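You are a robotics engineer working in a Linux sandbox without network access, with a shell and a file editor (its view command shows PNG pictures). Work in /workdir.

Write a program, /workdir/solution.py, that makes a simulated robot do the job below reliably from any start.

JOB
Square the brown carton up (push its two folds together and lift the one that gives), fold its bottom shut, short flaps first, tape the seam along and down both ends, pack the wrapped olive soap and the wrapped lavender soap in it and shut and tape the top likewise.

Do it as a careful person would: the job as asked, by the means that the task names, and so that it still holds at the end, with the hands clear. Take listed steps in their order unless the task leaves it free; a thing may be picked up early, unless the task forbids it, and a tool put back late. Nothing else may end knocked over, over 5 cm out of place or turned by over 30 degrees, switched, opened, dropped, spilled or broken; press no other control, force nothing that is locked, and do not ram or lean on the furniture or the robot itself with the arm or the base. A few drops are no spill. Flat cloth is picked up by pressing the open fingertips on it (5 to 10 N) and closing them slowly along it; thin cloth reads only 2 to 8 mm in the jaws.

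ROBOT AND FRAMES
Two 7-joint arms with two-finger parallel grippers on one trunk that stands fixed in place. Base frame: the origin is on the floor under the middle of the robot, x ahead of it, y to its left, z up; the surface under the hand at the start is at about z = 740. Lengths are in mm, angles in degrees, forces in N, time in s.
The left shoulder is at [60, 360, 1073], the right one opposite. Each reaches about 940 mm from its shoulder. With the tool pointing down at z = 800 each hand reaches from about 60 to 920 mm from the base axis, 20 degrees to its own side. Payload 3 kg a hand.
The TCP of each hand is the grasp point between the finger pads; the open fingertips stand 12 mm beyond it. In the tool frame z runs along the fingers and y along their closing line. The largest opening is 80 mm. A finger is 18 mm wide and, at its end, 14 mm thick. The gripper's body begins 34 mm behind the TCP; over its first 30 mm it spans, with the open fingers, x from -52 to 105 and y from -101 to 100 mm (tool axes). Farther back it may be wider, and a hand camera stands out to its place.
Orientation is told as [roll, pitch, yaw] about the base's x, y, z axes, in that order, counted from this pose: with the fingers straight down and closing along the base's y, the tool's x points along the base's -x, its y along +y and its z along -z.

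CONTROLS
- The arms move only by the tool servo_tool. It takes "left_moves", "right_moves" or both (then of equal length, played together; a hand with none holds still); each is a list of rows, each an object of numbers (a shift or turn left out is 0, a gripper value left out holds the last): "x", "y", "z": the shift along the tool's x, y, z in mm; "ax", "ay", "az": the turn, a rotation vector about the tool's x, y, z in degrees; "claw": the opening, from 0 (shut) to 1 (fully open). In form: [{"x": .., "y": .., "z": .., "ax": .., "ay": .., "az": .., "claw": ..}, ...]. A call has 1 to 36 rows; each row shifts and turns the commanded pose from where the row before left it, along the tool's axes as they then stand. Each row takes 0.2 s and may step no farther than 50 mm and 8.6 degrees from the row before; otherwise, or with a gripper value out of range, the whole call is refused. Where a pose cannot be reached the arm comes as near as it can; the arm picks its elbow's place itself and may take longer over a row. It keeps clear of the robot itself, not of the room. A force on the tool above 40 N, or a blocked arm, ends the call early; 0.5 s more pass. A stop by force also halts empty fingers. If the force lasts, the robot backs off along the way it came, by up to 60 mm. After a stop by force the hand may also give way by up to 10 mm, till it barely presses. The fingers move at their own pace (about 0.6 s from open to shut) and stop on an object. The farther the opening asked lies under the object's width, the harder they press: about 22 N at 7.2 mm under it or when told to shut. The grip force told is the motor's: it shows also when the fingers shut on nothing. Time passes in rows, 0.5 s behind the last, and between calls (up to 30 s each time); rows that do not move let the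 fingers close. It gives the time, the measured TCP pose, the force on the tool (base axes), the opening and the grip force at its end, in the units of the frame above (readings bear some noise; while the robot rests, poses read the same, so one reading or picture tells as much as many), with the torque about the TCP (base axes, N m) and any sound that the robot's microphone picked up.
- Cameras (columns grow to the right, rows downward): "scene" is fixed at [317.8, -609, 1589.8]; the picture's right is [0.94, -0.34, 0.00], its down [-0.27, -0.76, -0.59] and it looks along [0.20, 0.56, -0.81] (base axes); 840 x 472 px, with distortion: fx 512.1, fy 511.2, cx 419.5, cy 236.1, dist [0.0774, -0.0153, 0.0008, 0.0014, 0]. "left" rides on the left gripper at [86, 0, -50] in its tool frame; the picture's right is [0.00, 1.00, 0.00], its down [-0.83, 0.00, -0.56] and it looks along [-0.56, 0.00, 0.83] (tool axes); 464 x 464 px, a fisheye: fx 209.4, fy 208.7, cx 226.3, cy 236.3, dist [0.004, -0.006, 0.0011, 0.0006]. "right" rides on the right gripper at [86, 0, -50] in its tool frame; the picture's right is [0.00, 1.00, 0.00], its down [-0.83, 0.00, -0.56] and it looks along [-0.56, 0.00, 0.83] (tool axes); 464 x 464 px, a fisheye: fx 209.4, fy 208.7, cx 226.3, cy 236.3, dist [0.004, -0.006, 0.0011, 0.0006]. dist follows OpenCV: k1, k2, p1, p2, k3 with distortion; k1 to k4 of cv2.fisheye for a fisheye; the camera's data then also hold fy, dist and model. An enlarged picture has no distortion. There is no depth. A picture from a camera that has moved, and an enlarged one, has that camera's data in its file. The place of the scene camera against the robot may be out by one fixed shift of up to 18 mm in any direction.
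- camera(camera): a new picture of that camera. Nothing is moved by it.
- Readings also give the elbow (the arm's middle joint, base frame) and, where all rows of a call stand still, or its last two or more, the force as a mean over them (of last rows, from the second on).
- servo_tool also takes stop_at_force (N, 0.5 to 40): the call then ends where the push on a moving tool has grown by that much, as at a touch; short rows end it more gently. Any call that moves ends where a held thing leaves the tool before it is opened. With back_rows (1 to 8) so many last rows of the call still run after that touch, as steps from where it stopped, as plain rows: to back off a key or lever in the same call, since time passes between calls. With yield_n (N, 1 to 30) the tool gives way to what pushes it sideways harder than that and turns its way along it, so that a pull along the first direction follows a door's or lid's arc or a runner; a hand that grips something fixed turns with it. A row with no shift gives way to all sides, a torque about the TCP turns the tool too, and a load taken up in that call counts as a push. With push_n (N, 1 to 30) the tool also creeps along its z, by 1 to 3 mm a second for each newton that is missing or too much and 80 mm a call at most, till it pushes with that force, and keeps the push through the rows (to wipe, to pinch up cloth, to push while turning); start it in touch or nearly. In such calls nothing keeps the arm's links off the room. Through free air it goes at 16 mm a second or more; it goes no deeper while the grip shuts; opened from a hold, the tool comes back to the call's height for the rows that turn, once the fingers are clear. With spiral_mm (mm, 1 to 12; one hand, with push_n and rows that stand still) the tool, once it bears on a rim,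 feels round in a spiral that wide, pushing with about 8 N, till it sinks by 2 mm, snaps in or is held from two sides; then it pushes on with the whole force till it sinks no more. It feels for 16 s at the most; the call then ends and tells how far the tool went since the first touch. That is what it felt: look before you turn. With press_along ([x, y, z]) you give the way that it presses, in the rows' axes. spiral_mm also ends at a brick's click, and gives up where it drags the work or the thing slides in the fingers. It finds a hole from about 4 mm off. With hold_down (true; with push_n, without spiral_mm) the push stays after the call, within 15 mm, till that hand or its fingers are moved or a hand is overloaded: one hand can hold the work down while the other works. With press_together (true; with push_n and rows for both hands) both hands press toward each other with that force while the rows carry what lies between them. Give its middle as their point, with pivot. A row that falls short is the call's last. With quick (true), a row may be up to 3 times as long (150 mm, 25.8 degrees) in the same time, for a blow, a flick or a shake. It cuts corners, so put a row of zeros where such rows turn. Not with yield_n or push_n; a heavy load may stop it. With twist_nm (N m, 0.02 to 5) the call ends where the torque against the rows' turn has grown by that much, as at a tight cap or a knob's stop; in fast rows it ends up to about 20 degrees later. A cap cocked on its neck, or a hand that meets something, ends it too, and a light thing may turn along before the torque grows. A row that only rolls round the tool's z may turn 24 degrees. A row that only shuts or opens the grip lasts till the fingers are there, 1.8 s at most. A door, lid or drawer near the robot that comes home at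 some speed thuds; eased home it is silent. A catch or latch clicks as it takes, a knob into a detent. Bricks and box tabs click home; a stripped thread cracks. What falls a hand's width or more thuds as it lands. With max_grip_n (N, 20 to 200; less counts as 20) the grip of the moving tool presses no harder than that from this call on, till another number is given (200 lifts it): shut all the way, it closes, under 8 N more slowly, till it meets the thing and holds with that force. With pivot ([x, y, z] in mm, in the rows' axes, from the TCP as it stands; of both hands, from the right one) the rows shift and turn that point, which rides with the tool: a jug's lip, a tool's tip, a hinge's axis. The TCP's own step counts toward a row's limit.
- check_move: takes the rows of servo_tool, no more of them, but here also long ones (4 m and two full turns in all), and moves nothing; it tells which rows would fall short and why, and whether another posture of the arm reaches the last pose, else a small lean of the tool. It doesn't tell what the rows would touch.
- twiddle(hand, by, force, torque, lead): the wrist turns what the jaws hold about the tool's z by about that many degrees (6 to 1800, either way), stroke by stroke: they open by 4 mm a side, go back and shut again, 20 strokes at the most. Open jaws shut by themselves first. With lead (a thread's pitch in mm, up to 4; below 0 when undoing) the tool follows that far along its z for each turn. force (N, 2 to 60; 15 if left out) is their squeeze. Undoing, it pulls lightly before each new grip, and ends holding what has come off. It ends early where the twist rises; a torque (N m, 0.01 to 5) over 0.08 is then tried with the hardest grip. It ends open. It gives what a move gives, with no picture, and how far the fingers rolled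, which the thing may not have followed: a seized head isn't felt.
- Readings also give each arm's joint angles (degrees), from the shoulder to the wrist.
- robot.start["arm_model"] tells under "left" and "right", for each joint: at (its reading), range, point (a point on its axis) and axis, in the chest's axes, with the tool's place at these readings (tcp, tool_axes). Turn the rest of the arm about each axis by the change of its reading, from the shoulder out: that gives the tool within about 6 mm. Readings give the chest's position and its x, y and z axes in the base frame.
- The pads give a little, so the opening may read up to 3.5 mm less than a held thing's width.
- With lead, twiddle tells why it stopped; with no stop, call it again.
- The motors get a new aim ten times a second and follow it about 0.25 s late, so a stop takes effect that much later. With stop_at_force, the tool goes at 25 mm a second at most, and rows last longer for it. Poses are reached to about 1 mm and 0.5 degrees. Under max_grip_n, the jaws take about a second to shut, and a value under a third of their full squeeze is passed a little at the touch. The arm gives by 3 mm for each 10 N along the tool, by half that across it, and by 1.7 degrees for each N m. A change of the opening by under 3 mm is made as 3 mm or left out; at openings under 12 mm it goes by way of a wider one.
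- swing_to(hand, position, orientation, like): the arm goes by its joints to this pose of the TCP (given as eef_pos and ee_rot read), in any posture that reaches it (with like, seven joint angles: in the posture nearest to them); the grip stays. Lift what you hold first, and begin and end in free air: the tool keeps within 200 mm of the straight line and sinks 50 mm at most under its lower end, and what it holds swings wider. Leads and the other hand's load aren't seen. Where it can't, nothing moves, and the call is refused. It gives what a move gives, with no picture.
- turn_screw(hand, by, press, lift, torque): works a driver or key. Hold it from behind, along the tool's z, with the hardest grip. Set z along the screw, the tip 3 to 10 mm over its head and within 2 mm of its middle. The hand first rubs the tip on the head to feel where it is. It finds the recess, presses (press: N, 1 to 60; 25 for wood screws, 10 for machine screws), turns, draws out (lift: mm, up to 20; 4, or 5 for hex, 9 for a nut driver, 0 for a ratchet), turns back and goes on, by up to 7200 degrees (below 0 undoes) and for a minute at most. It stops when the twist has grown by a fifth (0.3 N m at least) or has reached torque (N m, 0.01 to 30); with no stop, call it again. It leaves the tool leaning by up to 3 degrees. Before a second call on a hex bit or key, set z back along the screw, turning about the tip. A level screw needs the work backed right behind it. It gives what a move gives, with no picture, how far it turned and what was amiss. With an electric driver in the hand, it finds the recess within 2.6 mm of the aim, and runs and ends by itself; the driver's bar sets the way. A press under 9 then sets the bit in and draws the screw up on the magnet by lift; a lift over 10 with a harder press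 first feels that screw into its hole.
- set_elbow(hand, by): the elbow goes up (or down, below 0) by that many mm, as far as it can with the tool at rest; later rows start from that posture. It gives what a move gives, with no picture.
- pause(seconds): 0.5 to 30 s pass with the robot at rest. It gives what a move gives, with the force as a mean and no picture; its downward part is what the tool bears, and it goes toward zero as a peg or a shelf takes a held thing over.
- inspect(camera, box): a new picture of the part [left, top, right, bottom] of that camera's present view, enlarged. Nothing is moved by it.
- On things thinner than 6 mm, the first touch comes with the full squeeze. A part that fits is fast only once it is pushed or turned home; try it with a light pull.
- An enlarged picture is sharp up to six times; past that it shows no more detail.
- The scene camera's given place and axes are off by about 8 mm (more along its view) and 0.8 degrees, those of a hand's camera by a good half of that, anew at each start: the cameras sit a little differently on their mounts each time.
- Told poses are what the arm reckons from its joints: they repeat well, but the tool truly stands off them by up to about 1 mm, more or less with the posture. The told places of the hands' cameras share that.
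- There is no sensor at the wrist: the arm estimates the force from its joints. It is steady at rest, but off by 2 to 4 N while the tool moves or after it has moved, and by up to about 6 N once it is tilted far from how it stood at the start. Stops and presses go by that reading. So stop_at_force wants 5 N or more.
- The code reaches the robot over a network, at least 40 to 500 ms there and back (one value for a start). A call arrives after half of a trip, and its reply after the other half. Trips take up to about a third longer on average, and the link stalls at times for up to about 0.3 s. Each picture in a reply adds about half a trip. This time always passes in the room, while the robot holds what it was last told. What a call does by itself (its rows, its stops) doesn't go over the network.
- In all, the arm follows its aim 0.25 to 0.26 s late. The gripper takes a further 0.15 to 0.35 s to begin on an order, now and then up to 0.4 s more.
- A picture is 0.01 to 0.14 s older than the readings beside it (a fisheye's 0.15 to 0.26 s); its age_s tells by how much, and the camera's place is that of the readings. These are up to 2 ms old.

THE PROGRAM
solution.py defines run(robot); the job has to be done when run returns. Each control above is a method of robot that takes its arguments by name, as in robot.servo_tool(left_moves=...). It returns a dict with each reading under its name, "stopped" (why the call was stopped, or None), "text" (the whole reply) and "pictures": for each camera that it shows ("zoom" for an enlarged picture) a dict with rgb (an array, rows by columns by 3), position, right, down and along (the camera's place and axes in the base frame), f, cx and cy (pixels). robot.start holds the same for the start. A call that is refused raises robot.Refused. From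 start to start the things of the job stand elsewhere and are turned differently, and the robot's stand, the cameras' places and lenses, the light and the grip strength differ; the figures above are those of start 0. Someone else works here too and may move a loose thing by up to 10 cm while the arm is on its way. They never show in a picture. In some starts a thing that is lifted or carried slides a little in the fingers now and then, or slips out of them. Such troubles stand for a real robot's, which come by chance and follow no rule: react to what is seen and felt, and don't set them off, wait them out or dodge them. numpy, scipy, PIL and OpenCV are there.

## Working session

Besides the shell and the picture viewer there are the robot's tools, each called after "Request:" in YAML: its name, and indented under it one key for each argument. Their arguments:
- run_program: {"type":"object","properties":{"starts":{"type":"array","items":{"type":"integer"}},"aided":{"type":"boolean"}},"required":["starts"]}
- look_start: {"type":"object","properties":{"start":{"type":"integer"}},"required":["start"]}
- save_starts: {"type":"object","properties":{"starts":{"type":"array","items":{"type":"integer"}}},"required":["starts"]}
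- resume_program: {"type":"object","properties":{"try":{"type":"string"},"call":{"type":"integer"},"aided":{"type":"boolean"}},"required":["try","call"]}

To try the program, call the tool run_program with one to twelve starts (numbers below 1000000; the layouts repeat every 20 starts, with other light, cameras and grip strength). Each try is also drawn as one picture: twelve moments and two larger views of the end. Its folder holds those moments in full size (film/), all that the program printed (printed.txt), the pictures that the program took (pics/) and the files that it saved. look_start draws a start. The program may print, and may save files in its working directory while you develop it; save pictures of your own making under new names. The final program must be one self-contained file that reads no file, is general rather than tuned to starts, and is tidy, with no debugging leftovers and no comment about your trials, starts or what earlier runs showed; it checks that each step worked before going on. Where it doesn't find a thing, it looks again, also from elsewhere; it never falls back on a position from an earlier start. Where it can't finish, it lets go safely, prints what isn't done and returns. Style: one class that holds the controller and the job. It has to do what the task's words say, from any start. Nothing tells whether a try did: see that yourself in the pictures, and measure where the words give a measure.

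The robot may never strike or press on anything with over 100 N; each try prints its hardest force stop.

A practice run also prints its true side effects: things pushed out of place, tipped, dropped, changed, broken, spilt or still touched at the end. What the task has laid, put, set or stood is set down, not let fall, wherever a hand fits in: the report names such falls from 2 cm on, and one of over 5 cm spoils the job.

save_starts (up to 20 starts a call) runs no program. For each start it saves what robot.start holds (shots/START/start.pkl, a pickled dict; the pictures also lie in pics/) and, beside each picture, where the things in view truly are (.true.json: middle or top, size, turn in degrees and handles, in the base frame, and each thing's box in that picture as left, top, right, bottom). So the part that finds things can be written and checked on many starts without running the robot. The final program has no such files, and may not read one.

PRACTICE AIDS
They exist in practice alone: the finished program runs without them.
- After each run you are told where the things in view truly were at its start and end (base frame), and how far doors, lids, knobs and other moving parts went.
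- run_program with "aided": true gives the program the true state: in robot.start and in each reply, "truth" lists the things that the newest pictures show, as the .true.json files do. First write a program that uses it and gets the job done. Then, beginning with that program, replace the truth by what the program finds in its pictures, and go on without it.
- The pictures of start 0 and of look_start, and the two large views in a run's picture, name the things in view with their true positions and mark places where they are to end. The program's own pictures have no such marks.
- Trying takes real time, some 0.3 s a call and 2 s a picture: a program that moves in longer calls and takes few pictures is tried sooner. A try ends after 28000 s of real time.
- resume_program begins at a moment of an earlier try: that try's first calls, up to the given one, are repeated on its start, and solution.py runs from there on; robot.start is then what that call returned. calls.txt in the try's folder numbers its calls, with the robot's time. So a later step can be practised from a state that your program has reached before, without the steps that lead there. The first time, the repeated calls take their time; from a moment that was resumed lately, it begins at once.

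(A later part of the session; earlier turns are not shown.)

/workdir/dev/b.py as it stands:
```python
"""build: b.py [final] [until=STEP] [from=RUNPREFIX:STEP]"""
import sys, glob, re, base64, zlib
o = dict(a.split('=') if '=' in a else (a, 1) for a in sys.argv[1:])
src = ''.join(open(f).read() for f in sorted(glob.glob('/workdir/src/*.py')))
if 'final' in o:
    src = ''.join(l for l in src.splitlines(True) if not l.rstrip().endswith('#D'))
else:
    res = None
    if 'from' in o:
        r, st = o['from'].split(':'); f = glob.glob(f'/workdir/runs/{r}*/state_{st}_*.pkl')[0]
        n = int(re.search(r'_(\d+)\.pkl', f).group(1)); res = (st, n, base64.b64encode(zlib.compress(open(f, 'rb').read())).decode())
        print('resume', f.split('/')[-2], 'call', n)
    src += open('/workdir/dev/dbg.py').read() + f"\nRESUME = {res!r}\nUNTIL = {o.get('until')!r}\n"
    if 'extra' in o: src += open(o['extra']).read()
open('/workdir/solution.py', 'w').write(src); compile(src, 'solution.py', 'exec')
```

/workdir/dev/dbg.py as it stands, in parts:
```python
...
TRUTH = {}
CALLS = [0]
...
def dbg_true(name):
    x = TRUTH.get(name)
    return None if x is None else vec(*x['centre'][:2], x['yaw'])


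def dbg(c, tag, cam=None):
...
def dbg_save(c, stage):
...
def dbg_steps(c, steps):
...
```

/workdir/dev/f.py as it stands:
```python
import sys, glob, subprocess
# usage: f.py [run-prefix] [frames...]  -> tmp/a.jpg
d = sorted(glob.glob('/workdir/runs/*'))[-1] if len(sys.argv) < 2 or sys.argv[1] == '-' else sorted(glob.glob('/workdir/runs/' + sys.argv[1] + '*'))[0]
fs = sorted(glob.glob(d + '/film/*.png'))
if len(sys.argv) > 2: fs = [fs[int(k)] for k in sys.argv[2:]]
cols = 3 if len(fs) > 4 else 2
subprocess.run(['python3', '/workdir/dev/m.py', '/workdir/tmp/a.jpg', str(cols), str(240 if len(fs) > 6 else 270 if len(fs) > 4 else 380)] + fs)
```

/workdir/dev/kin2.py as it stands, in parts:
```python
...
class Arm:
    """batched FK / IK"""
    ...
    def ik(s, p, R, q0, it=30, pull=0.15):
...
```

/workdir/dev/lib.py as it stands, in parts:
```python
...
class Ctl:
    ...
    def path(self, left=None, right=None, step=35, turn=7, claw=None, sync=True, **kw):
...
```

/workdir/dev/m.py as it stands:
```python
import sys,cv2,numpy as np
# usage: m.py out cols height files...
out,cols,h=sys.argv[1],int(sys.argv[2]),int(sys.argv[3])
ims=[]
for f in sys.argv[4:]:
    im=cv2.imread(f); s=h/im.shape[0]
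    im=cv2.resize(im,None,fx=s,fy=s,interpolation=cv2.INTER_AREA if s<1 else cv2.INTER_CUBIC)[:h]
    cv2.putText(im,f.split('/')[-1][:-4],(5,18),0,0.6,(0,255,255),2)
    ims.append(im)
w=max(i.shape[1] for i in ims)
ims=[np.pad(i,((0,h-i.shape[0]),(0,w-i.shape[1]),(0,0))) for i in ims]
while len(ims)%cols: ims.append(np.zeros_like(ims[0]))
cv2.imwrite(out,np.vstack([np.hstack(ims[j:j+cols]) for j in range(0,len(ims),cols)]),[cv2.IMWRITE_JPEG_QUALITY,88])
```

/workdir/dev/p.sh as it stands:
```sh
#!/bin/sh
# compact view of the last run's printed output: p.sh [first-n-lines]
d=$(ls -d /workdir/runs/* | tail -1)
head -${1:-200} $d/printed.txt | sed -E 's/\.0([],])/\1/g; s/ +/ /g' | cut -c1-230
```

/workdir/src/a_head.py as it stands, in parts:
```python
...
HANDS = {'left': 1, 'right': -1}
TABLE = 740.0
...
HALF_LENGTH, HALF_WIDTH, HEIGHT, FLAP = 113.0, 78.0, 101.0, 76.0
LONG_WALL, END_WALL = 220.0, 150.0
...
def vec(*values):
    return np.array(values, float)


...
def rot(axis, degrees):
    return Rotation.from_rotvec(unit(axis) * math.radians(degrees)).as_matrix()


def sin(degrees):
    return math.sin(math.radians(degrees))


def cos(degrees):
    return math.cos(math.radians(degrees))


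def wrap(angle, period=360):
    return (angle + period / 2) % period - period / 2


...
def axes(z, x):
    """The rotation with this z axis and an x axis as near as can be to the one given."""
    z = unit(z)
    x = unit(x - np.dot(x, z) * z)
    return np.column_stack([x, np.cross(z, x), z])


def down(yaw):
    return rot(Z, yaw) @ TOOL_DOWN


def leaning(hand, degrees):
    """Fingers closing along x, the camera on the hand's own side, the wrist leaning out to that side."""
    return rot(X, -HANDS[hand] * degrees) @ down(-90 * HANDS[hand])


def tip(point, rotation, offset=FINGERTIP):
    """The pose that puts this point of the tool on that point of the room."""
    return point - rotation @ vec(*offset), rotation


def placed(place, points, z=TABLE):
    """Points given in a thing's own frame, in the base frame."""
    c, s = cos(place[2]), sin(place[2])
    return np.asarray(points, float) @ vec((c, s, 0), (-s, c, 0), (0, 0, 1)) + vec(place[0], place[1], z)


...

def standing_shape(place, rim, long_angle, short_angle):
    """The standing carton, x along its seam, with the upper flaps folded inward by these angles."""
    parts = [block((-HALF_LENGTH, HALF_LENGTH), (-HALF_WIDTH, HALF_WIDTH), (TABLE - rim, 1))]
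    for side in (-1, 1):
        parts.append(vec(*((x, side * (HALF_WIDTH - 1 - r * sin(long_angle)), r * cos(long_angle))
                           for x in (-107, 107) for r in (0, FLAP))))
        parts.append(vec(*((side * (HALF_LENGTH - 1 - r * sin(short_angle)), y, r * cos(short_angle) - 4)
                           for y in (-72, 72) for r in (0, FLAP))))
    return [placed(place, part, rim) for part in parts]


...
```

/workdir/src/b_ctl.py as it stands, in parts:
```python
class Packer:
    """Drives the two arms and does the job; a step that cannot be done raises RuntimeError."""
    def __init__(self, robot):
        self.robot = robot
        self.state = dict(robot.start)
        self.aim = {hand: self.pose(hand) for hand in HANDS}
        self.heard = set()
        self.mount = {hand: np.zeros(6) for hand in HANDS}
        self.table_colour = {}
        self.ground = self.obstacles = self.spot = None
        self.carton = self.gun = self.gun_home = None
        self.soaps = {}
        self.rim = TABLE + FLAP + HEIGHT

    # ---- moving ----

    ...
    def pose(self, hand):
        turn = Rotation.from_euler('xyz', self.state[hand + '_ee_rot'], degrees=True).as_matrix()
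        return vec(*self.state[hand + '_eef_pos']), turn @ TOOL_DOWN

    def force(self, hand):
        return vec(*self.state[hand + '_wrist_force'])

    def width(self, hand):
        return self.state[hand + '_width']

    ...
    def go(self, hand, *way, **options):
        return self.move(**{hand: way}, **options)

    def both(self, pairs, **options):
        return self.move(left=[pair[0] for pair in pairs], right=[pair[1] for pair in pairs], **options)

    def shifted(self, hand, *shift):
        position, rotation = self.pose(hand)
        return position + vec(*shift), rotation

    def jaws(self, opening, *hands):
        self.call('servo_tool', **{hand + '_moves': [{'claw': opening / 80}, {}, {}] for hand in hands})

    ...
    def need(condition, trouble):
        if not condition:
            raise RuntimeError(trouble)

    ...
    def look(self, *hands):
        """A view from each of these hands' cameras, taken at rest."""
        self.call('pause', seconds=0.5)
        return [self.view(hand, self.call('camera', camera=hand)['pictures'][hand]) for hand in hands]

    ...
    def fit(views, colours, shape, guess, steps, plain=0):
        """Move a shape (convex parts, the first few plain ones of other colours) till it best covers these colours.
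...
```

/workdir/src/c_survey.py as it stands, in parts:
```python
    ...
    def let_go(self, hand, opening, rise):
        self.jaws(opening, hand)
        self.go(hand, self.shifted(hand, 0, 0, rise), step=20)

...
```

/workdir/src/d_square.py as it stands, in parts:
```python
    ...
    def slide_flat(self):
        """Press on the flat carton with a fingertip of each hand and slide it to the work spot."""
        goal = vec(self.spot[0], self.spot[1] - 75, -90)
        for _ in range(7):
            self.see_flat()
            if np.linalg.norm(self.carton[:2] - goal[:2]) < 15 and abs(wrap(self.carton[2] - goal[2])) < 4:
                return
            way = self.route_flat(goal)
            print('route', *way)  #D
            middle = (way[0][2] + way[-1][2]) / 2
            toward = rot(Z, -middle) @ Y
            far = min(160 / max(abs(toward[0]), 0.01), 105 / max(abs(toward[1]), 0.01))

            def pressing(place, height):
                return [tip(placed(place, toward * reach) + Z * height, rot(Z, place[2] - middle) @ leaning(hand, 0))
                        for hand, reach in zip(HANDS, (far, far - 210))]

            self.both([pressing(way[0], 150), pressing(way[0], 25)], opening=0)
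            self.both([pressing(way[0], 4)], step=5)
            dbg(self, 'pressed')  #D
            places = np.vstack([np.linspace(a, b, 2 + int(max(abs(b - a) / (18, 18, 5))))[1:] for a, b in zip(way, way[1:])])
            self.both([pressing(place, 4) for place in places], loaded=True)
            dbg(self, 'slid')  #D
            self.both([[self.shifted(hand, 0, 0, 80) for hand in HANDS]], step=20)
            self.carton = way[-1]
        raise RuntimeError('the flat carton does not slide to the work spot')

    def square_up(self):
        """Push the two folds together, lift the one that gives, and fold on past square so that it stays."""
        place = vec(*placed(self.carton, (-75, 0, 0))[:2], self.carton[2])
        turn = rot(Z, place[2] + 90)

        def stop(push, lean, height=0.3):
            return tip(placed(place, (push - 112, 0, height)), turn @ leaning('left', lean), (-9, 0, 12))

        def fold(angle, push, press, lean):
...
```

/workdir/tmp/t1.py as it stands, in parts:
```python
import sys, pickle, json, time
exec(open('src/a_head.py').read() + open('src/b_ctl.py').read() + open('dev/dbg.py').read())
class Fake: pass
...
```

```bash
cd /workdir; grep -h " r p " runs/015_start3/printed.txt runs/021_start3/printed.txt | sed -E 's/.*r p/p/; s/F .* q/q/' ; cat > tmp/k3.py <<'E'
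exec(open('dev/off.py').read()); sys.path.insert(0,'dev')
from kin2 import Arm
a = Arm('right')
for W in ((560,90),(470,180),(600,50)):
  for sg in (1,-1):
    q = np.array([[10,40,-40,110,60,70,-20.]]); out=[]
    for r in range(0,181,10):
        R = rot(Y, sg*r) @ axes(Y, Z); p = vec(W[0], W[1]-90, 900)
        q, e, P = a.ik(p[None], R[None], q, it=80 if r==0 else 25)
        if r%90==0: out.append(f'{sg*r}:{q[0].round().astype(int)} e{e[0]:.0f}')
    print(W, *out)
E
python3 tmp/k3.py
```

```text
p [ 639.5 -314.1  938.9] r [89.4 65.  -0.4] q [-23.  38.   7. 106.  73.  96.  11.] 
p [ 631.8 -268.   831.1] r [90.5 65.2  0.3] q [-20.  50.   9. 103.  74.  91.   3.] 
p [ 631.9 -253.5  830.8] r [90.4 65.2  0. ] q [-19.  50.  10. 104.  76.  89.   3.] 
p [ 632.3 -254.4  910.9] r [-89.5  24.9 179.9] q [-17.  39.   6. 110.  78.  92.  97.] 
p [ 631.9 -254.   875.6] r [-89.9  24.6 179.7] q [-16.  44.   6. 107.  78.  92.  95.] 
p [ 788.9  -46.  1057.2] r [ -91.8   89.4 -176.8] q [-4. 53. 21. 66. 77. 79. 63.] 
(560, 90) 0:[ 27  34 -10 120 110  86  26] e0 90:[ 11  34   8 120 104  78 114] e0 180:[-21  44  42 119  90  60 119] e435
(560, 90) 0:[ 27  34 -10 120 110  86  26] e0 -90:[ 29  35 -11 120 110  87 -64] e0 -180:[  31   35  -13  120  111   88 -154] e0
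(470, 180) 0:[ 37  30  -5 128 122  80  20] e0 90:[ 16  31  17 127 116  71 106] e0 180:[-32  69  70 124  90  28 119] e350
(470, 180) 0:[ 37  30  -5 128 122  80  20] e0 -90:[ 38  30  -6 128 122  80 -70] e0 -180:[  40   30   -7  128  122   81 -159] e0
(600, 50) 0:[ 23  37 -11 115 105  89  29] e0 90:[  8  37   5 114  99  82 118] e0 180:[-12  41  28 114  90  70 119] e459
(600, 50) 0:[ 23  37 -11 115 105  89  29] e0 -90:[ 24  38 -12 115 106  90 -61] e0 -180:[  25   38  -14  115  107   90 -151] e0
```

```bash
cd /workdir; cat > dev/ed.py <<'E'
def sub(f, a, b):
    f = '/workdir/src/' + f if '/' not in f else f
    s = open(f).read(); assert s.count(a) == 1, (f, s.count(a), a[:60]); open(f, 'w').write(s.replace(a, b))
def cut(f, a, b, new):
    """replace from the start of a up to (not including) b"""
    f = '/workdir/src/' + f if '/' not in f else f
    s = open(f).read(); i = s.index(a); j = s.index(b, i + 1) if b else len(s); open(f, 'w').write(s[:i] + new + s[j:])
E
python3 - <<'E'
exec(open('/workdir/dev/ed.py').read())
sub('a_head.py', 'def tip(point', '''def level(roll):
    """Fingers pointing to the robot's left, the camera rolled by this much from the top toward the front."""
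    return rot(Y, roll) @ axes(Y, Z)


def raised(pose, height):
    return pose[0] + Z * height, pose[1]


def tip(point''')
cut('d_square.py', "            def pressing(place, height):", "            self.both([[self.shifted(hand, 0, 0, 80)", '''            def pressing(place, heights):
                return [tip(placed(place, toward * reach) + Z * z, rot(Z, place[2] - middle) @ leaning(hand, 0))
                        for hand, reach, z in zip(HANDS, (far, far - 210), heights)]

            self.both([pressing(way[0], (150, 150)), pressing(way[0], (25, 25))], opening=0)
            free = vec(*(self.force(hand)[2] for hand in HANDS))
            heights = vec(6, 7)
            self.both([pressing(way[0], heights)], step=5)
            for _ in range(2):
                heights += (vec(*(self.force(hand)[2] for hand in HANDS)) - free - 11) / 4
                self.both([pressing(way[0], heights)], loaded=True)
            dbg(self, f'pressed {heights}')  #D
            legs = [np.linspace(a, b, 2 + int(max(abs(b - a) / (18, 18, 5))))[1:] for a, b in zip(way, way[1:])]
            self.both([pressing(place, heights) for place in np.vstack(legs)], loaded=True)
''')
cut('d_square.py', "    def square_up(self):", None, '''    def watch(self, middle, height):
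        """Views of the carton from above its left and its right side."""
        self.both([[(vec(middle[0], middle[1] + side * 160, height + 220), leaning(hand, 15))
                    for hand, side in HANDS.items()]], opening=0)
        return self.look(*HANDS)

    def see_tube(self, guess):
        """The place of the lying carton and the angle of its end walls."""
        views = self.watch(guess, TABLE + 150)
        fits = [self.fit(views, ['card'], tube_shape, (*guess[:3], angle), (15, 15, 4, 10)) for angle in (85, 45, 8)]
        found, grade = max(fits, key=lambda f: f[1])
        print('tube', found, round(grade, 2), dbg_true('brown carton'), TRUTH.get('brown carton right wall', {}).get('now'))  #D
        self.need(grade > 0.7, 'the carton cannot be found while it is squared up')
        return found

    def square_up(self):
        """Push the two folds together, lift the one that gives, and fold on past square so that it stays."""
        place = vec(*placed(self.carton, (-75, 0, 0))[:2], self.carton[2])
        turn = rot(Z, place[2] + 90)

        def stop(push, lean):
            return tip(placed(place, (push - 130, 0, 0)), turn @ leaning('left', lean), (9, 0, 12))

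        def fold(angle, push, press, lean):
            corner = (110 + END_WALL * cos(angle) - push, 0, 7 + END_WALL * sin(angle) - press)
            return tip(placed(place, corner), turn @ leaning('right', -lean), (-9, 0, 1.3))

        apart = stop(-12, 5), fold(2.3, -12, 0, 15)
        self.both([[raised(pose, height) for pose in apart] for height in (120, 15)], opening=80)
        self.both([apart], step=5)
        push = 9
        for _ in range(2):
            self.both([(stop(push, 5), fold(2.3, push, 0, 15))], step=3, loaded=True)
            dbg(self, f'squeezed {push:.1f}')  #D
            push = min(push + (29 - (self.force('left')[1] - self.force('right')[1]) / 2) / 2.2, 20)
        # angle of the end walls, lean of the left hand, squeeze let out, press from above, lean of the right hand
        stages = ((6, 5, 0, 0, 15), (12, 5, 2, 0, 15), (20, 5, 5, 1, 15), (30, 8, 7, 1, 15), (45, 14, 8, 1, 20),
                  (60, 20, 9, 2, 25), (75, 20, 9, 2, 30), (88, 20, 10, 3, 30))
        for angle, left_lean, ease, press, lean in stages:
            self.both([(stop(push - ease, left_lean), fold(angle, push - ease, press, lean))], step=5, loaded=True)
            if angle in (12, 45, 75, 88): dbg(self, f'angle {angle}', 'left')  #D
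        self.go('left', self.shifted('left', 0, 40, 20), self.shifted('left', 0, 170, 200), step=20)
        self.go('right', *[fold(angle, -32, 4, 30) for angle in (106, 114, 122)], step=6, loaded=True)
        dbg(self, 'over', 'right')  #D
        self.go('right', *[fold(angle, -32, 4, 30) for angle in (128, 135, 142)], step=5, loaded=True, stop_at_force=15)
        dbg(self, 'limit', 'right')  #D
        self.go('right', *[fold(angle, -36, -3, 30) for angle in range(125, 70, -10)], step=8)
        self.go('right', self.shifted('right', 0, -40, 100))
        self.carton = self.see_tube(place + (0, -30, 0))

''')
E
cat > src/e_shut.py <<'E'
    # ---- turning the carton ----

    def see_standing(self, long_angle, short_angle):
        """Find the standing carton anew; gives the angle of its upper long flaps."""
        views = self.watch(self.carton, self.rim)
        found, grade = self.fit(views, ['card'], lambda p: standing_shape(p, self.rim, p[3], short_angle),
                                (*self.carton[:3], long_angle), (12, 12, 5, 10))
        dbg_standing(self, found, grade)  #D
        self.need(grade > 0.7, 'the carton does not stand as it should')
        self.carton = found[:3]
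        return found[3]

    def pinch(self, middle, half, yaw, roll, tilt=0):
        """The carton between the left fingertips, which are its pivot, and the open right ones, which roll it."""
        turn = rot(Z, yaw)
        return (tip(middle + turn @ Y * half, turn @ leaning('left', 55), (-9, 0, 12)),
                tip(middle - turn @ Y * half, turn @ rot(X, -tilt) @ level(roll), (9 * min(tilt, 1), 0, 12)))

    def stand_on_top(self):
        """A quarter turn that brings the bottom flaps up."""
        yaw = wrap(self.carton[2] + 90)
        middle = vec(*placed(self.carton, (END_WALL / 2 * cos(self.carton[3]), 0, 0))[:2], TABLE + 88)
        self.go('right', (middle + (0, -260, 220), level(-90)), opening=80)
        self.both([self.pinch(middle + Z * 150, HALF_LENGTH + 80, yaw, -25), self.pinch(middle, HALF_LENGTH + 20, yaw, -25)])
        self.both([self.pinch(middle, HALF_LENGTH - 4, yaw, -25)], step=4, loaded=True)
        dbg(self, 'pinched')  #D
        self.both([self.pinch(middle + Z * 80, HALF_LENGTH - 4, yaw, roll) for roll in (-25, 20, 65)], step=10, loaded=True)
        middle[2] = TABLE + FLAP + HEIGHT / 2
        self.both([self.pinch(middle, HALF_LENGTH - 4, yaw, 65)], step=5, loaded=True)
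        dbg(self, 'down')  #D
        self.both([self.pinch(middle, HALF_LENGTH + 20, yaw, 65)], step=5, loaded=True)
        self.both([self.pinch(middle + Z * 60, HALF_LENGTH + 90, yaw, 30), self.pinch(middle + Z * 200, HALF_LENGTH + 130, yaw, -90)])
        self.carton = vec(*placed((*middle[:2], yaw), (-10, 0, 0))[:2], yaw - 90)
        self.see_standing(0, 0)

    def steer(self):
        """Take the carton by a long flap and slide it round till it stands on the work spot, its seam along x."""
        start = vec(*self.carton[:2], wrap(self.carton[2] + 45, 180) - 45)

        def by_flap(place, height=0):
            return placed(place, (0, HALF_WIDTH - 2, FLAP - 15 + height), self.rim), down(place[2])

        self.go('right', self.shifted('right', 0, -150, 0))
        self.go('left', by_flap(start, 80), opening=45)
        self.go('left', by_flap(start), step=15)
        self.jaws(0, 'left')
        dbg(self, f"flap held {self.width('left')}")  #D
        self.go('left', *[by_flap(place) for place in np.linspace(start, self.spot, 16)[1:]], step=15, loaded=True)
        self.let_go('left', 40, 80)
        self.carton = self.spot
        self.see_standing(0, 0)

    # ---- folding the flaps ----

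    def at(self, along, across, height):
        """A point over the standing carton: along its seam, to the left of it, above its rim."""
        return placed(self.carton, (along, across, height), self.rim)

    def mirrored(self, across, height, lean):
        return [tip(self.at(0, side * across, height), rot(Z, self.carton[2]) @ leaning(hand, lean))
                for hand, side in HANDS.items()]

    def spread_long_flaps(self):
        """Bend the long flaps outward, so that a hand fits between them."""
        def pushing(angle):
            return self.mirrored(66 + 46 * sin(angle), 46 * cos(angle) + 4 * sin(angle), 20)

        self.both([self.mirrored(55, 120, 20)], opening=0)
        self.both([self.mirrored(55, 46, 20)], step=15)
        self.both([pushing(angle) for angle in np.linspace(0, 85, 15)], step=8, loaded=True)
        dbg(self, 'spread')  #D
        self.both([pushing(angle) for angle in (70, 50, 25)] + [self.mirrored(90, 130, 20)], step=12, loaded=True)
        self.see_standing(-42, 0)

    def fold_short_flap(self, end):
        """Stroke a short flap down, then pinch it to its wall, so far past flat that it springs back to flat."""
        rotation = rot(Z, self.carton[2]) @ leaning('right', 0)

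        def fingers(along, height):
            return tip(self.at(end * along, 25, height), rotation)

        def stroking(angle):
            radius = 66 - angle * 0.22
            return fingers(111.5 + 46 - radius * sin(angle) + 2 * cos(angle), radius * cos(angle) + 2 * sin(angle) - 4)

        self.go('right', fingers(175, 110), opening=64)
        self.go('right', fingers(172, 66), step=15)
        for angles in ((0, 10, 20), (30, 40, 50), (60, 70, 80, 90)):
            self.go('right', *[stroking(angle) for angle in angles], step=8, loaded=True)
            dbg(self, f'short {angles[-1]}', 'left')  #D
        self.go('right', fingers(100, -36), step=8, loaded=True)
        for opening in (44, 34, 26, 20):
            self.go('right', *[fingers(114 - opening / 2, -36)] * 3, opening=opening, loaded=True)
        dbg(self, f"pinched {self.width('right')} {self.state['right_grip_force']}", 'left')  #D
        self.go('right', *[fingers(100, -36)] * 4, opening=64, loaded=True)
        self.go('right', fingers(100, 20), step=8, loaded=True)
        self.go('right', fingers(100, 115))

    def fold_short_flaps(self):
        for end in (1, -1):
            self.go('left', self.shifted('left', 0, 130, 0))
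            self.fold_short_flap(end)
            self.go('right', self.shifted('right', 0, -200, 40))
            self.see_standing(-42, 90)

    def fold_long_flaps(self):
        """Push both long flaps up from outside and down flat."""
        def pushing(angle):
            radius = 48 - angle / 20
            return self.mirrored(76 - radius * sin(angle) + 8 * cos(angle), radius * cos(angle) + 6 * sin(angle), 25)

        self.both([self.mirrored(165, 130, 25), self.mirrored(160, 48, 25)], opening=0)
        self.both([pushing(angle) for angle in np.linspace(0, 90, 16)] + [self.mirrored(32, 0, 25)], step=7, loaded=True)
        dbg(self, 'long', 'scene')  #D
        self.both([pushing(angle) for angle in (80, 65, 50, 30)] + [self.mirrored(100, 130, 25)], step=12, loaded=True)
        self.see_standing(48, 90)

E
cat > src/z_tail.py <<'E'
    def work(self):
        steps = [self.survey, self.park_soaps, self.slide_flat, self.square_up, self.stand_on_top, self.steer,
                 self.spread_long_flaps, self.fold_short_flaps, self.fold_long_flaps]
        steps = dbg_steps(self, steps)  #D
        for step in steps:
            step()
            dbg_save(self, step.__name__)  #D


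def run(robot):
    Packer(robot).work()
E
cat >> dev/dbg.py <<'E'


def dbg_box():
    """true (x, y, yaw) of the standing carton's middle"""
    T = TRUTH; k = T.get('brown carton')
    if not k: return None
    P = [T['brown carton ' + w + ' wall']['centre'] for w in ('left', 'right') if 'brown carton ' + w + ' wall' in T]
    if len(P) < 2:
        if 'brown carton back wall' not in T: return None
        P = [k['centre'], T['brown carton back wall']['centre']]
    return vec(*np.mean(P, 0)[:2], k['yaw'])


def dbg_standing(c, found, grade):
    t = dbg_box(); g = lambda n: TRUTH.get('brown carton ' + n, {}).get('now', float('nan'))
    s = '' if t is None else f"err {wrap(found[:3] - t, 180)} W{g('right wall'):.0f}" + ''.join(f" {e[0]}:" + ','.join(f"{g(w + ' ' + e + ' flap'):.0f}" for w in ('left', 'right', 'front', 'back')) for e in ('bottom', 'top'))
    print(f'[{CALLS[0]}] standing', found, round(grade, 2), s)
E
python3 dev/b.py from=027:slide_flat
```

```text
resume 027_start14 call 47
```

Request:
resume_program:
  try: "027_start14"
  call: 47
  aided: true

```text
start 14: the program crashed; ended at 165 s after 49 calls; force stops 0; side effects: none; picture: runs/028_start14/film.png
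truly, at the start (base frame, mm): brown carton middle [490.0, -112.0, 742.0], turned -99.0 degrees; wrapped olive soap middle [356.0, 185.0, 760.0], turned 167.0 degrees; brown carton inside top [446.0, -105.0, 818.0], turned -99.0 degrees; wrapped lavender soap middle [477.0, 143.0, 760.0], turned -80.0 degrees; leaflet middle [746.0, -70.0, 873.0], turned -100.0 degrees; brown carton back top flap middle [554.0, -274.0, 751.0], turned to 0.0 degrees (shut 90.0, open 0.0); brown carton right top flap middle [544.0, -308.0, 744.0], turned to -0.0 degrees (shut 90.0, open 0.0); brown carton front top flap middle [578.0, -126.0, 742.0], turned to 0.0 degrees (shut 90.0, open 0.0); brown carton left top flap middle [579.0, -91.0, 748.0], turned to 0.0 degrees (shut 90.0, open 0.0); brown carton back wall middle [466.0, -260.0, 751.0], turned to 178.0 degrees (shut 90.0, open 0.0); brown carton right wall middle [460.0, -295.0, 744.0], turned to 2.0 degrees (shut 90.0, open 0.0); brown carton left wall middle [495.0, -78.0, 748.0], turned to 2.0 degrees (shut 90.0, open 0.0); brown carton left bottom flap middle [412.0, -64.0, 748.0], turned to 0.0 degrees (shut 90.0, open 0.0); brown carton back bottom flap middle [378.0, -246.0, 751.0], turned to 0.0 degrees (shut 90.0, open 0.0); brown carton right bottom flap middle [377.0, -281.0, 744.0], turned to -0.0 degrees (shut 90.0, open 0.0); brown carton front bottom flap middle [402.0, -98.0, 742.0], turned to 0.0 degrees (shut 90.0, open 0.0)
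truly, at the end (base frame, mm): brown carton middle [430.0, 107.0, 866.0], turned 0.0 degrees; wrapped olive soap middle [667.0, 329.0, 760.0], turned -180.0 degrees; wrapped lavender soap middle [805.0, 255.0, 760.0], turned -91.0 degrees; brown carton back bottom flap middle [470.0, 256.0, 955.0], turned to -0.1 degrees (shut 90.0, open 0.0); brown carton front bottom flap middle [430.0, 107.0, 955.0], turned to 0.1 degrees (shut 90.0, open 0.0); brown carton right bottom flap middle [562.0, 181.0, 951.0], turned to 0.0 degrees (shut 90.0, open 0.0); brown carton left bottom flap middle [338.0, 182.0, 951.0], turned to 0.0 degrees (shut 90.0, open 0.0); brown carton back wall middle [470.0, 255.0, 866.0], turned to 105.7 degrees (shut 90.0, open 0.0); brown carton right wall middle [562.0, 181.0, 866.0], turned to 74.3 degrees (shut 90.0, open 0.0); brown carton left wall middle [338.0, 182.0, 866.0], turned to 74.3 degrees (shut 90.0, open 0.0); brown carton back top flap middle [470.0, 256.0, 778.0], turned to -0.2 degrees (shut 90.0, open 0.0); brown carton front top flap middle [430.0, 108.0, 778.0], turned to 0.5 degrees (shut 90.0, open 0.0); brown carton right top flap middle [562.0, 181.0, 782.0], turned to 0.1 degrees (shut 90.0, open 0.0); leaflet middle [746.0, -70.0, 873.0], turned -100.0 degrees
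truly, parts that move: brown carton back top flap turns from 90 (shut) to 0 (open) degrees: 0 at the start, -0.2 to 0.1 on the way, -0.2 at the end; brown carton right top flap turns from 90 (shut) to 0 (open) degrees: -0 at the start, -0 to 0.1 on the way, 0.1 at the end; brown carton front top flap turns from 90 (shut) to 0 (open) degrees: 0 at the start, 0 to 0.5 on the way, 0.5 at the end; brown carton left top flap turns from 90 (shut) to 0 (open) degrees: 0 at the start, 0 to 0 on the way, 0 at the end; brown carton back wall turns from 90 (shut) to 0 (open) degrees: 178 at the start, 46 to 178 on the way, 105.7 at the end; brown carton right wall turns from 90 (shut) to 0 (open) degrees: 2 at the start, 2 to 134 on the way, 74.3 at the end; brown carton left wall turns from 90 (shut) to 0 (open) degrees: 2 at the start, 2 to 134 on the way, 74.3 at the end; brown carton left bottom flap turns from 90 (shut) to 0 (open) degrees: 0 at the start, 0 to 0 on the way, 0 at the end
[50|82s] squeezed 9.0 FL [ 0. 23. -0.] FR [ -3. -21.   3.]
[51|83s] squeezed 12.1 FL [ 0. 29.  1.] FR [ -4. -31.   4.]
[53|85s] angle 12 C [473.0, 180.0, 742.0] y-91.0 t0 W11 b:0,-0,0,0 t:0,0,0,0 FL [ 0. 22. -1.] FR [ -2. -24.   3.]
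[57|90s] angle 45 C [474.0, 181.0, 743.0] y-91.0 t1 W46 b:0,-0,0,0 t:0,0,0,0 FL [ 3.  5. -1.] FR [ 1. -8.  3.]
[60|95s] angle 75 C [474.0, 178.0, 744.0] y-91.0 t1 W77 b:0,-0,0,0 t:0,0,0,0 FL [ 2.  9. -1.] FR [ -2. -10.  10.]
[62|97s] angle 88 C [472.0, 140.0, 745.0] y-91.0 t1 W105 b:0,-0,0,0 t:0,0,0,0 FL [ 1.  2. -1.] FR [-1. -2.  3.]
[65|103s] over C [473.0, 168.0, 742.0] y-91.0 t0 W116 b:0,-0,0,0 t:0,0,0,0 FL [ 1. -2. -0.] FR [-3.  0.  4.]
[67|106s] limit C [473.0, 185.0, 742.0] y-91.0 t0 W134 b:0,-0,0,0 t:0,0,0,0 FL [ 1. -1. -2.] FR [-4. -2.  2.]
tube [474.9 184.2 268.5  77.7] 0.91 [473. 185. -91.] 77.8
== square_up at call 74
[77|127s] pinched FL [-1. 13.  2.] FR [-2. -9.  7.]
[79|134s] down FL [2. 6. 4.] FR [-3. -7.  8.]
[85] standing [462.5 169.7 -91.4   0.2] 0.89 err [ 0.5  0.7 -0.4] W89 b:0,0,0,0 t:0,0,0,-0
== stand_on_top at call 85
[89|154s] flap held 3.2 FL [-0. -2. -0.] FR [-1.  0. -1.]
[96] standing [450.3 173.9 -10.5  -7.5] 0.69 err [  0.3  -7.6 -10.5] W74 b:0,0,0,-0 t:0,0,0,-0
Traceback (most recent call last):
  File "solution.py", line 854, in run
    Packer(robot).work()
    ~~~~~~~~~~~~~~~~~~^^
  File "solution.py", line 849, in work
    step()
    ~~~~^^
  File "solution.py", line 777, in steer
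    self.see_standing(0, 0)
    ~~~~~~~~~~~~~~~~~^^^^^^
  File "solution.py", line 735, in see_standing
    self.need(grade > 0.7, 'the carton does not stand as it should')
    ~~~~~~~~~^^^^^^^^^^^^^^^^^^^^^^^^^^^^^^^^^^^^^^^^^^^^^^^^^^^^^^^
  File "solution.py", line 280, in need
    raise RuntimeError(trouble)
RuntimeError: the carton does not stand as it should
```

```bash
cd /workdir; python3 - <<'E'
exec(open('/workdir/dev/ed.py').read())
sub('a_head.py', '''def standing_shape(place, rim, long_angle, short_angle):
    """The standing carton, x along its seam, with the upper flaps folded inward by these angles."""''',
'''def standing_shape(place, rim, long_angle, short_angle, skew):
    """The standing carton, x along its seam, its upper flaps folded inward and its end walls askew by these angles."""''')
sub('a_head.py', "    return [placed(place, part, rim) for part in parts]", "    shear = vec((1, 0, 0), (sin(skew), cos(skew), 0), (0, 0, 1))\n    return [placed(place, part @ shear, rim) for part in parts]")
sub('b_ctl.py', "        self.rim = TABLE + FLAP + HEIGHT\n", "        self.rim = TABLE + FLAP + HEIGHT\n        self.skew = 0.0\n")
sub('e_shut.py', '''standing_shape(p, self.rim, p[3], short_angle),
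                                (*self.carton[:3], long_angle), (12, 12, 5, 10))''', '''standing_shape(p, self.rim, p[3], short_angle, p[4]),
                                (*self.carton[:3], long_angle, 0), (12, 12, 5, 10, 6))''')
sub('e_shut.py', "        self.carton = found[:3]\n", "        self.carton, self.skew = found[:3], found[4]\n")
sub('e_shut.py', '''    def mirrored(self, across, height, lean):
        return [tip(self.at(0, side * across, height), rot''', '''    def mirrored(self, across, height, lean, along=0):
        return [tip(self.at(side * along, side * across, height), rot''')
cut('e_shut.py', '        """Bend the long flaps outward', "        dbg(self, 'spread')", '''        """Bend the long flaps outward, so that a hand fits between them, and draw the walls square by them."""
        shear = 75 * sin(self.skew)

        def pushing(angle):
            return self.mirrored(66 + 46 * sin(angle), 46 * cos(angle) + 4 * sin(angle), 20, along(angle))

        self.both([self.mirrored(50, 120, 20, shear)], opening=0)
        self.both([self.mirrored(50, 46, 20, shear)], step=15)
        along = lambda angle: np.interp(angle, (15, 60), (shear, -2 * np.sign(shear)))
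        self.both([pushing(angle) for angle in np.linspace(0, 85, 15)], step=8, loaded=True)
        along = lambda angle: -2 * np.sign(shear)
''')
cut('d_square.py', "        self.go('right', *[fold(angle, -32, 4, 30) for angle in (106", "        self.go('right', self.shifted('right', 0, -40, 100))", '''        self.go('right', fold(104, -36, 4, 42), *[fold(angle, -36, 6, 42) for angle in (114, 122)], step=6, loaded=True)
        dbg(self, 'over', 'right')  #D
        self.go('right', *[fold(angle, -36, 6, 42) for angle in (128, 135, 142)], step=5, loaded=True, stop_at_force=15)
        dbg(self, 'limit', 'right')  #D
        self.go('right', *[fold(angle, -30, -2, 35) for angle in range(125, 70, -10)], step=8)
''')
E
python3 dev/b.py from=027:slide_flat
```

```text
resume 027_start14 call 47
```

Request:
resume_program:
  try: "027_start14"
  call: 47
  aided: true

```text
start 14: the program ran to its end; ended at 242 s after 111 calls; force stops 7, the hardest at 56 N; side effects: none; picture: runs/029_start14/film.png
truly, at the start (base frame, mm): brown carton middle [490.0, -112.0, 742.0], turned -99.0 degrees; wrapped olive soap middle [356.0, 185.0, 760.0], turned 167.0 degrees; brown carton inside top [446.0, -105.0, 818.0], turned -99.0 degrees; wrapped lavender soap middle [477.0, 143.0, 760.0], turned -80.0 degrees; leaflet middle [746.0, -70.0, 873.0], turned -100.0 degrees; brown carton back top flap middle [554.0, -274.0, 751.0], turned to 0.0 degrees (shut 90.0, open 0.0); brown carton right top flap middle [544.0, -308.0, 744.0], turned to -0.0 degrees (shut 90.0, open 0.0); brown carton front top flap middle [578.0, -126.0, 742.0], turned to 0.0 degrees (shut 90.0, open 0.0); brown carton left top flap middle [579.0, -91.0, 748.0],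 turned to 0.0 degrees (shut 90.0, open 0.0); brown carton back wall middle [466.0, -260.0, 751.0], turned to 178.0 degrees (shut 90.0, open 0.0); brown carton right wall middle [460.0, -295.0, 744.0], turned to 2.0 degrees (shut 90.0, open 0.0); brown carton left wall middle [495.0, -78.0, 748.0], turned to 2.0 degrees (shut 90.0, open 0.0); brown carton left bottom flap middle [412.0, -64.0, 748.0], turned to 0.0 degrees (shut 90.0, open 0.0); brown carton back bottom flap middle [378.0, -246.0, 751.0], turned to 0.0 degrees (shut 90.0, open 0.0); brown carton right bottom flap middle [377.0, -281.0, 744.0], turned to -0.0 degrees (shut 90.0, open 0.0); brown carton front bottom flap middle [402.0, -98.0, 742.0], turned to 0.0 degrees (shut 90.0, open 0.0)
truly, at the end (base frame, mm): brown carton middle [523.0, 82.0, 866.0], turned -3.0 degrees; wrapped olive soap middle [667.0, 329.0, 760.0], turned -180.0 degrees; brown carton inside top [528.0, 159.0, 911.0], turned -3.0 degrees; wrapped lavender soap middle [805.0, 255.0, 760.0], turned -91.0 degrees; brown carton front bottom flap middle [523.0, 74.0, 954.0], turned to -12.5 degrees (shut 90.0, open 0.0); brown carton back bottom flap middle [551.0, 242.0, 954.0], turned to -12.7 degrees (shut 90.0, open 0.0); brown carton right bottom flap middle [639.0, 153.0, 950.0], turned to 15.0 degrees (shut 90.0, open 0.0); brown carton left bottom flap middle [449.0, 161.0, 943.0], turned to 39.4 degrees (shut 90.0, open 0.0); brown carton back wall middle [551.0, 234.0, 866.0], turned to 97.1 degrees (shut 90.0, open 0.0); brown carton right wall middle [649.0, 151.0, 866.0], turned to 82.9 degrees (shut 90.0, open 0.0); brown carton left wall middle [425.0, 165.0, 866.0], turned to 82.9 degrees (shut 90.0, open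 0.0); brown carton front top flap middle [523.0, 82.0, 778.0], turned to 0.0 degrees (shut 90.0, open 0.0); brown carton back top flap middle [551.0, 233.0, 778.0], turned to 1.3 degrees (shut 90.0, open 0.0); leaflet middle [746.0, -70.0, 873.0], turned -100.0 degrees
truly, parts that move: brown carton back top flap turns from 90 (shut) to 0 (open) degrees: 0 at the start, -0.2 to 2.7 on the way, 1.3 at the end; brown carton right top flap turns from 90 (shut) to 0 (open) degrees: -0 at the start, -0 to -0 on the way, 0 at the end; brown carton front top flap turns from 90 (shut) to 0 (open) degrees: 0 at the start, -1.6 to 2.1 on the way, 0 at the end; brown carton left top flap turns from 90 (shut) to 0 (open) degrees: 0 at the start, 0 to 0 on the way, -0 at the end; brown carton back wall turns from 90 (shut) to 0 (open) degrees: 178 at the start, 45.1 to 178 on the way, 97.1 at the end; brown carton right wall turns from 90 (shut) to 0 (open) degrees: 2 at the start, 2 to 134.9 on the way, 82.9 at the end; brown carton left wall turns from 90 (shut) to 0 (open) degrees: 2 at the start, 2 to 134.9 on the way, 82.9 at the end; brown carton left bottom flap turns from 90 (shut) to 0 (open) degrees: 0 at the start, 0 to 76 on the way, 39.4 at the end
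 104
   >> 106 right hand out of reach, approached as far as the arm can: row 8 (row 8: the arm is stretched; short by 22.0 mm and 1.0 degrees)
   >> 107 right hand out of reach, approached as far as the arm can: row 2 (row 2: the arm is stretched; short by 14.0 mm and 0.0 degrees)
[108|185s] short 20 C [456.0, 105.0, 866.0] y2.0 t90 W89 b:0,-0,-39,-40 t:0,0,1,0 FL [ 0. -1. -1.] FR [ 3. -0.  0.]
[110|187s] short 50 C [456.0, 105.0, 866.0] y2.0 t90 W89 b:0,-0,-39,-40 t:0,0,1,0 FL [ 0. -1. -0.] FR [ 1. -1. -0.]
[112|189s] short 90 C [456.0, 105.0, 866.0] y2.0 t90 W89 b:0,-0,-39,-40 t:0,0,1,0 FL [ 0. -1. -0.] FR [-0.  2. -1.]
[118|196s] pinched 21.1 4.2 C [455.0, 107.0, 866.0] y3.0 t90 W89 b:0,4,-39,-40 t:0,0,-2,2 FL [ 1. -1. -1.] FR [ 3. -1. 32.]
[127] standing [453.5 180.    2.7 -38.5   2.9] 0.72 err [ 1.5 -0.5 -0.3] W87 b:-0,15,-38,-40 t:0,0,0,1
[131|212s] short 20 C [460.0, 103.0, 866.0] y2.0 t90 W79 b:2,15,-38,-40 t:0,0,0,1 FL [ 2. -0.  0.] FR [-1.  0.  2.]
[133|214s] short 50 C [489.0, 101.0, 866.0] y2.0 t90 W78 b:2,15,-38,-40 t:0,0,0,1 FL [ 1. -2.  0.] FR [-2.  0.  1.]
   STOP 135 stopped in row 8 (right hand): the force on the tool passed its limit at 40 N (the readings are from
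[135|216s] short 90 C [494.0, 102.0, 866.0] y1.0 t90 W78 b:2,15,-38,-40 t:0,0,-1,1 FL [ 1. -2. -2.] FR [-1. -0.  2.]
   STOP 137 stopped in row 5 (right hand): the force on the tool passed its limit at 46 N (the readings are from
   STOP 138 stopped in row 3 (right hand): the force on the tool passed its limit at 42 N (the readings are from
   STOP 139 stopped in row 3 (right hand): the force on the tool passed its limit at 51 N (the readings are from
   STOP 140 stopped in row 2 (right hand): the force on the tool passed its limit at 40 N (the readings are from
[141|222s] pinched 19.8 0.0 C [491.0, 94.0, 866.0] y-3.0 t90 W81 b:76,15,-38,-40 t:-0,0,2,-0 FL [ 1. -2.  0.] FR [1. 2. 6.]
[150] standing [534.6 165.2  -3.8 -38.3   9.8] 0.76 err [ 4.1 -0.3 -0.8] W80 b:40,15,-38,-40 t:-0,0,2,0
== fold_short_flaps at call 150
   STOP 152 stopped in row 16 (left hand): the force on the tool passed its limit at 51 N (the readings are from
[152|238s] long C [522.0, 89.0, 867.0] y-6.0 t90 W87 b:40,15,1,2 t:-0,0,0,1 FL [3. 3. 1.] FR [ 1. -2. -0.]
   STOP 154 stopped in row 3 (left hand): the force on the tool passed its limit at 56 N (the readings are from 
[158] standing [538.4 157.9  -3.1 -11.2   6.5] 0.87 err [ 1.4 -0.1 -0.1] W83 b:39,15,-12,-13 t:-0,0,0,1
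== fold_long_flaps at call 158
```

```bash
cd /workdir; dev/p.sh 22; python3 dev/f.py - 8 9 10 11
```

```text
[50|82s] squeezed 9.0 FL [ 2. 21. 1.] FR [ -4. -20. 4.]
[51|83s] squeezed 12.8 FL [ 2. 31. 2.] FR [ -3. -30. 6.]
[53|85s] angle 12 C [474, 180, 742] y-91.0 t0 W11 b:0,-0,0,0 t:0,0,0,0 FL [ 2. 22. -2.] FR [ -4. -24. 3.]
[57|91s] angle 45 C [474, 181, 743] y-91.0 t1 W46 b:0,-0,0,0 t:0,0,0,0 FL [ 1. 7. -2.] FR [ 0. -10. 4.]
[60|95s] angle 75 C [475, 179, 744] y-91.0 t1 W76 b:0,-0,0,0 t:0,0,0,0 FL [ 4. 8. -1.] FR [ 1. -10. 8.]
[62|97s] angle 88 C [473, 143, 744] y-91.0 t1 W104 b:0,-0,0,0 t:0,0,0,0 FL [1. 4. 2.] FR [-0. -3. 2.]
[65|103s] over C [474, 168, 742] y-91.0 t0 W116 b:0,-0,0,0 t:0,0,0,0 FL [ 2. -2. -0.] FR [-1. 2. 8.]
 STOP 67 stopped in row 12 (right hand): the force on the tool changed by as much as was asked; the commanded
[67|107s] limit C [474, 163, 742] y-92.0 t0 W135 b:0,-0,0,0 t:0,0,0,0 FL [ 0. -1. 0.] FR [-5. -2. 2.]
tube [474.7 169.3 268.3 80.2] 0.93 [474. 163. -92.] 80.5
== square_up at call 74
[77|127s] pinched FL [-2. 11. -2.] FR [-2. -8. 7.]
[79|134s] down FL [2. 7. 5.] FR [-3. -8. 8.]
[85] standing [463.9 158.5 -91.6 0.1 -0.5] 0.89 err [ 0.4 1.5 -0.6] W89 b:0,-0,0,0 t:0,0,1,-0
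== stand_on_top at call 85
[89|153s] flap held 3.2 FL [ 1. -2. 1.] FR [-2. -1. -0.]
[96] standing [453.6 181.1 -0.3 0.7 14.7] 0.92 err [ 0.1 0.1 -0.3] W76 b:0,-0,0,-0 t:0,0,1,0
== steer at call 96
[99|172s] spread FL [0. 1. 8.] FR [-3. 0. 6.]
[104] standing [454.4 181.9 2.4 -39.8 1.3] 0.87 err [ 0.4 -0.1 0.4] W89 b:0,-0,-39,-40 t:0,0,1,0
== spread_long_flaps at call 104
 >> 106 right hand out of reach, approached as far as the arm can: row 8 (row 8: the arm is stretched; short by 22.0 mm and 1.0 degrees)
```

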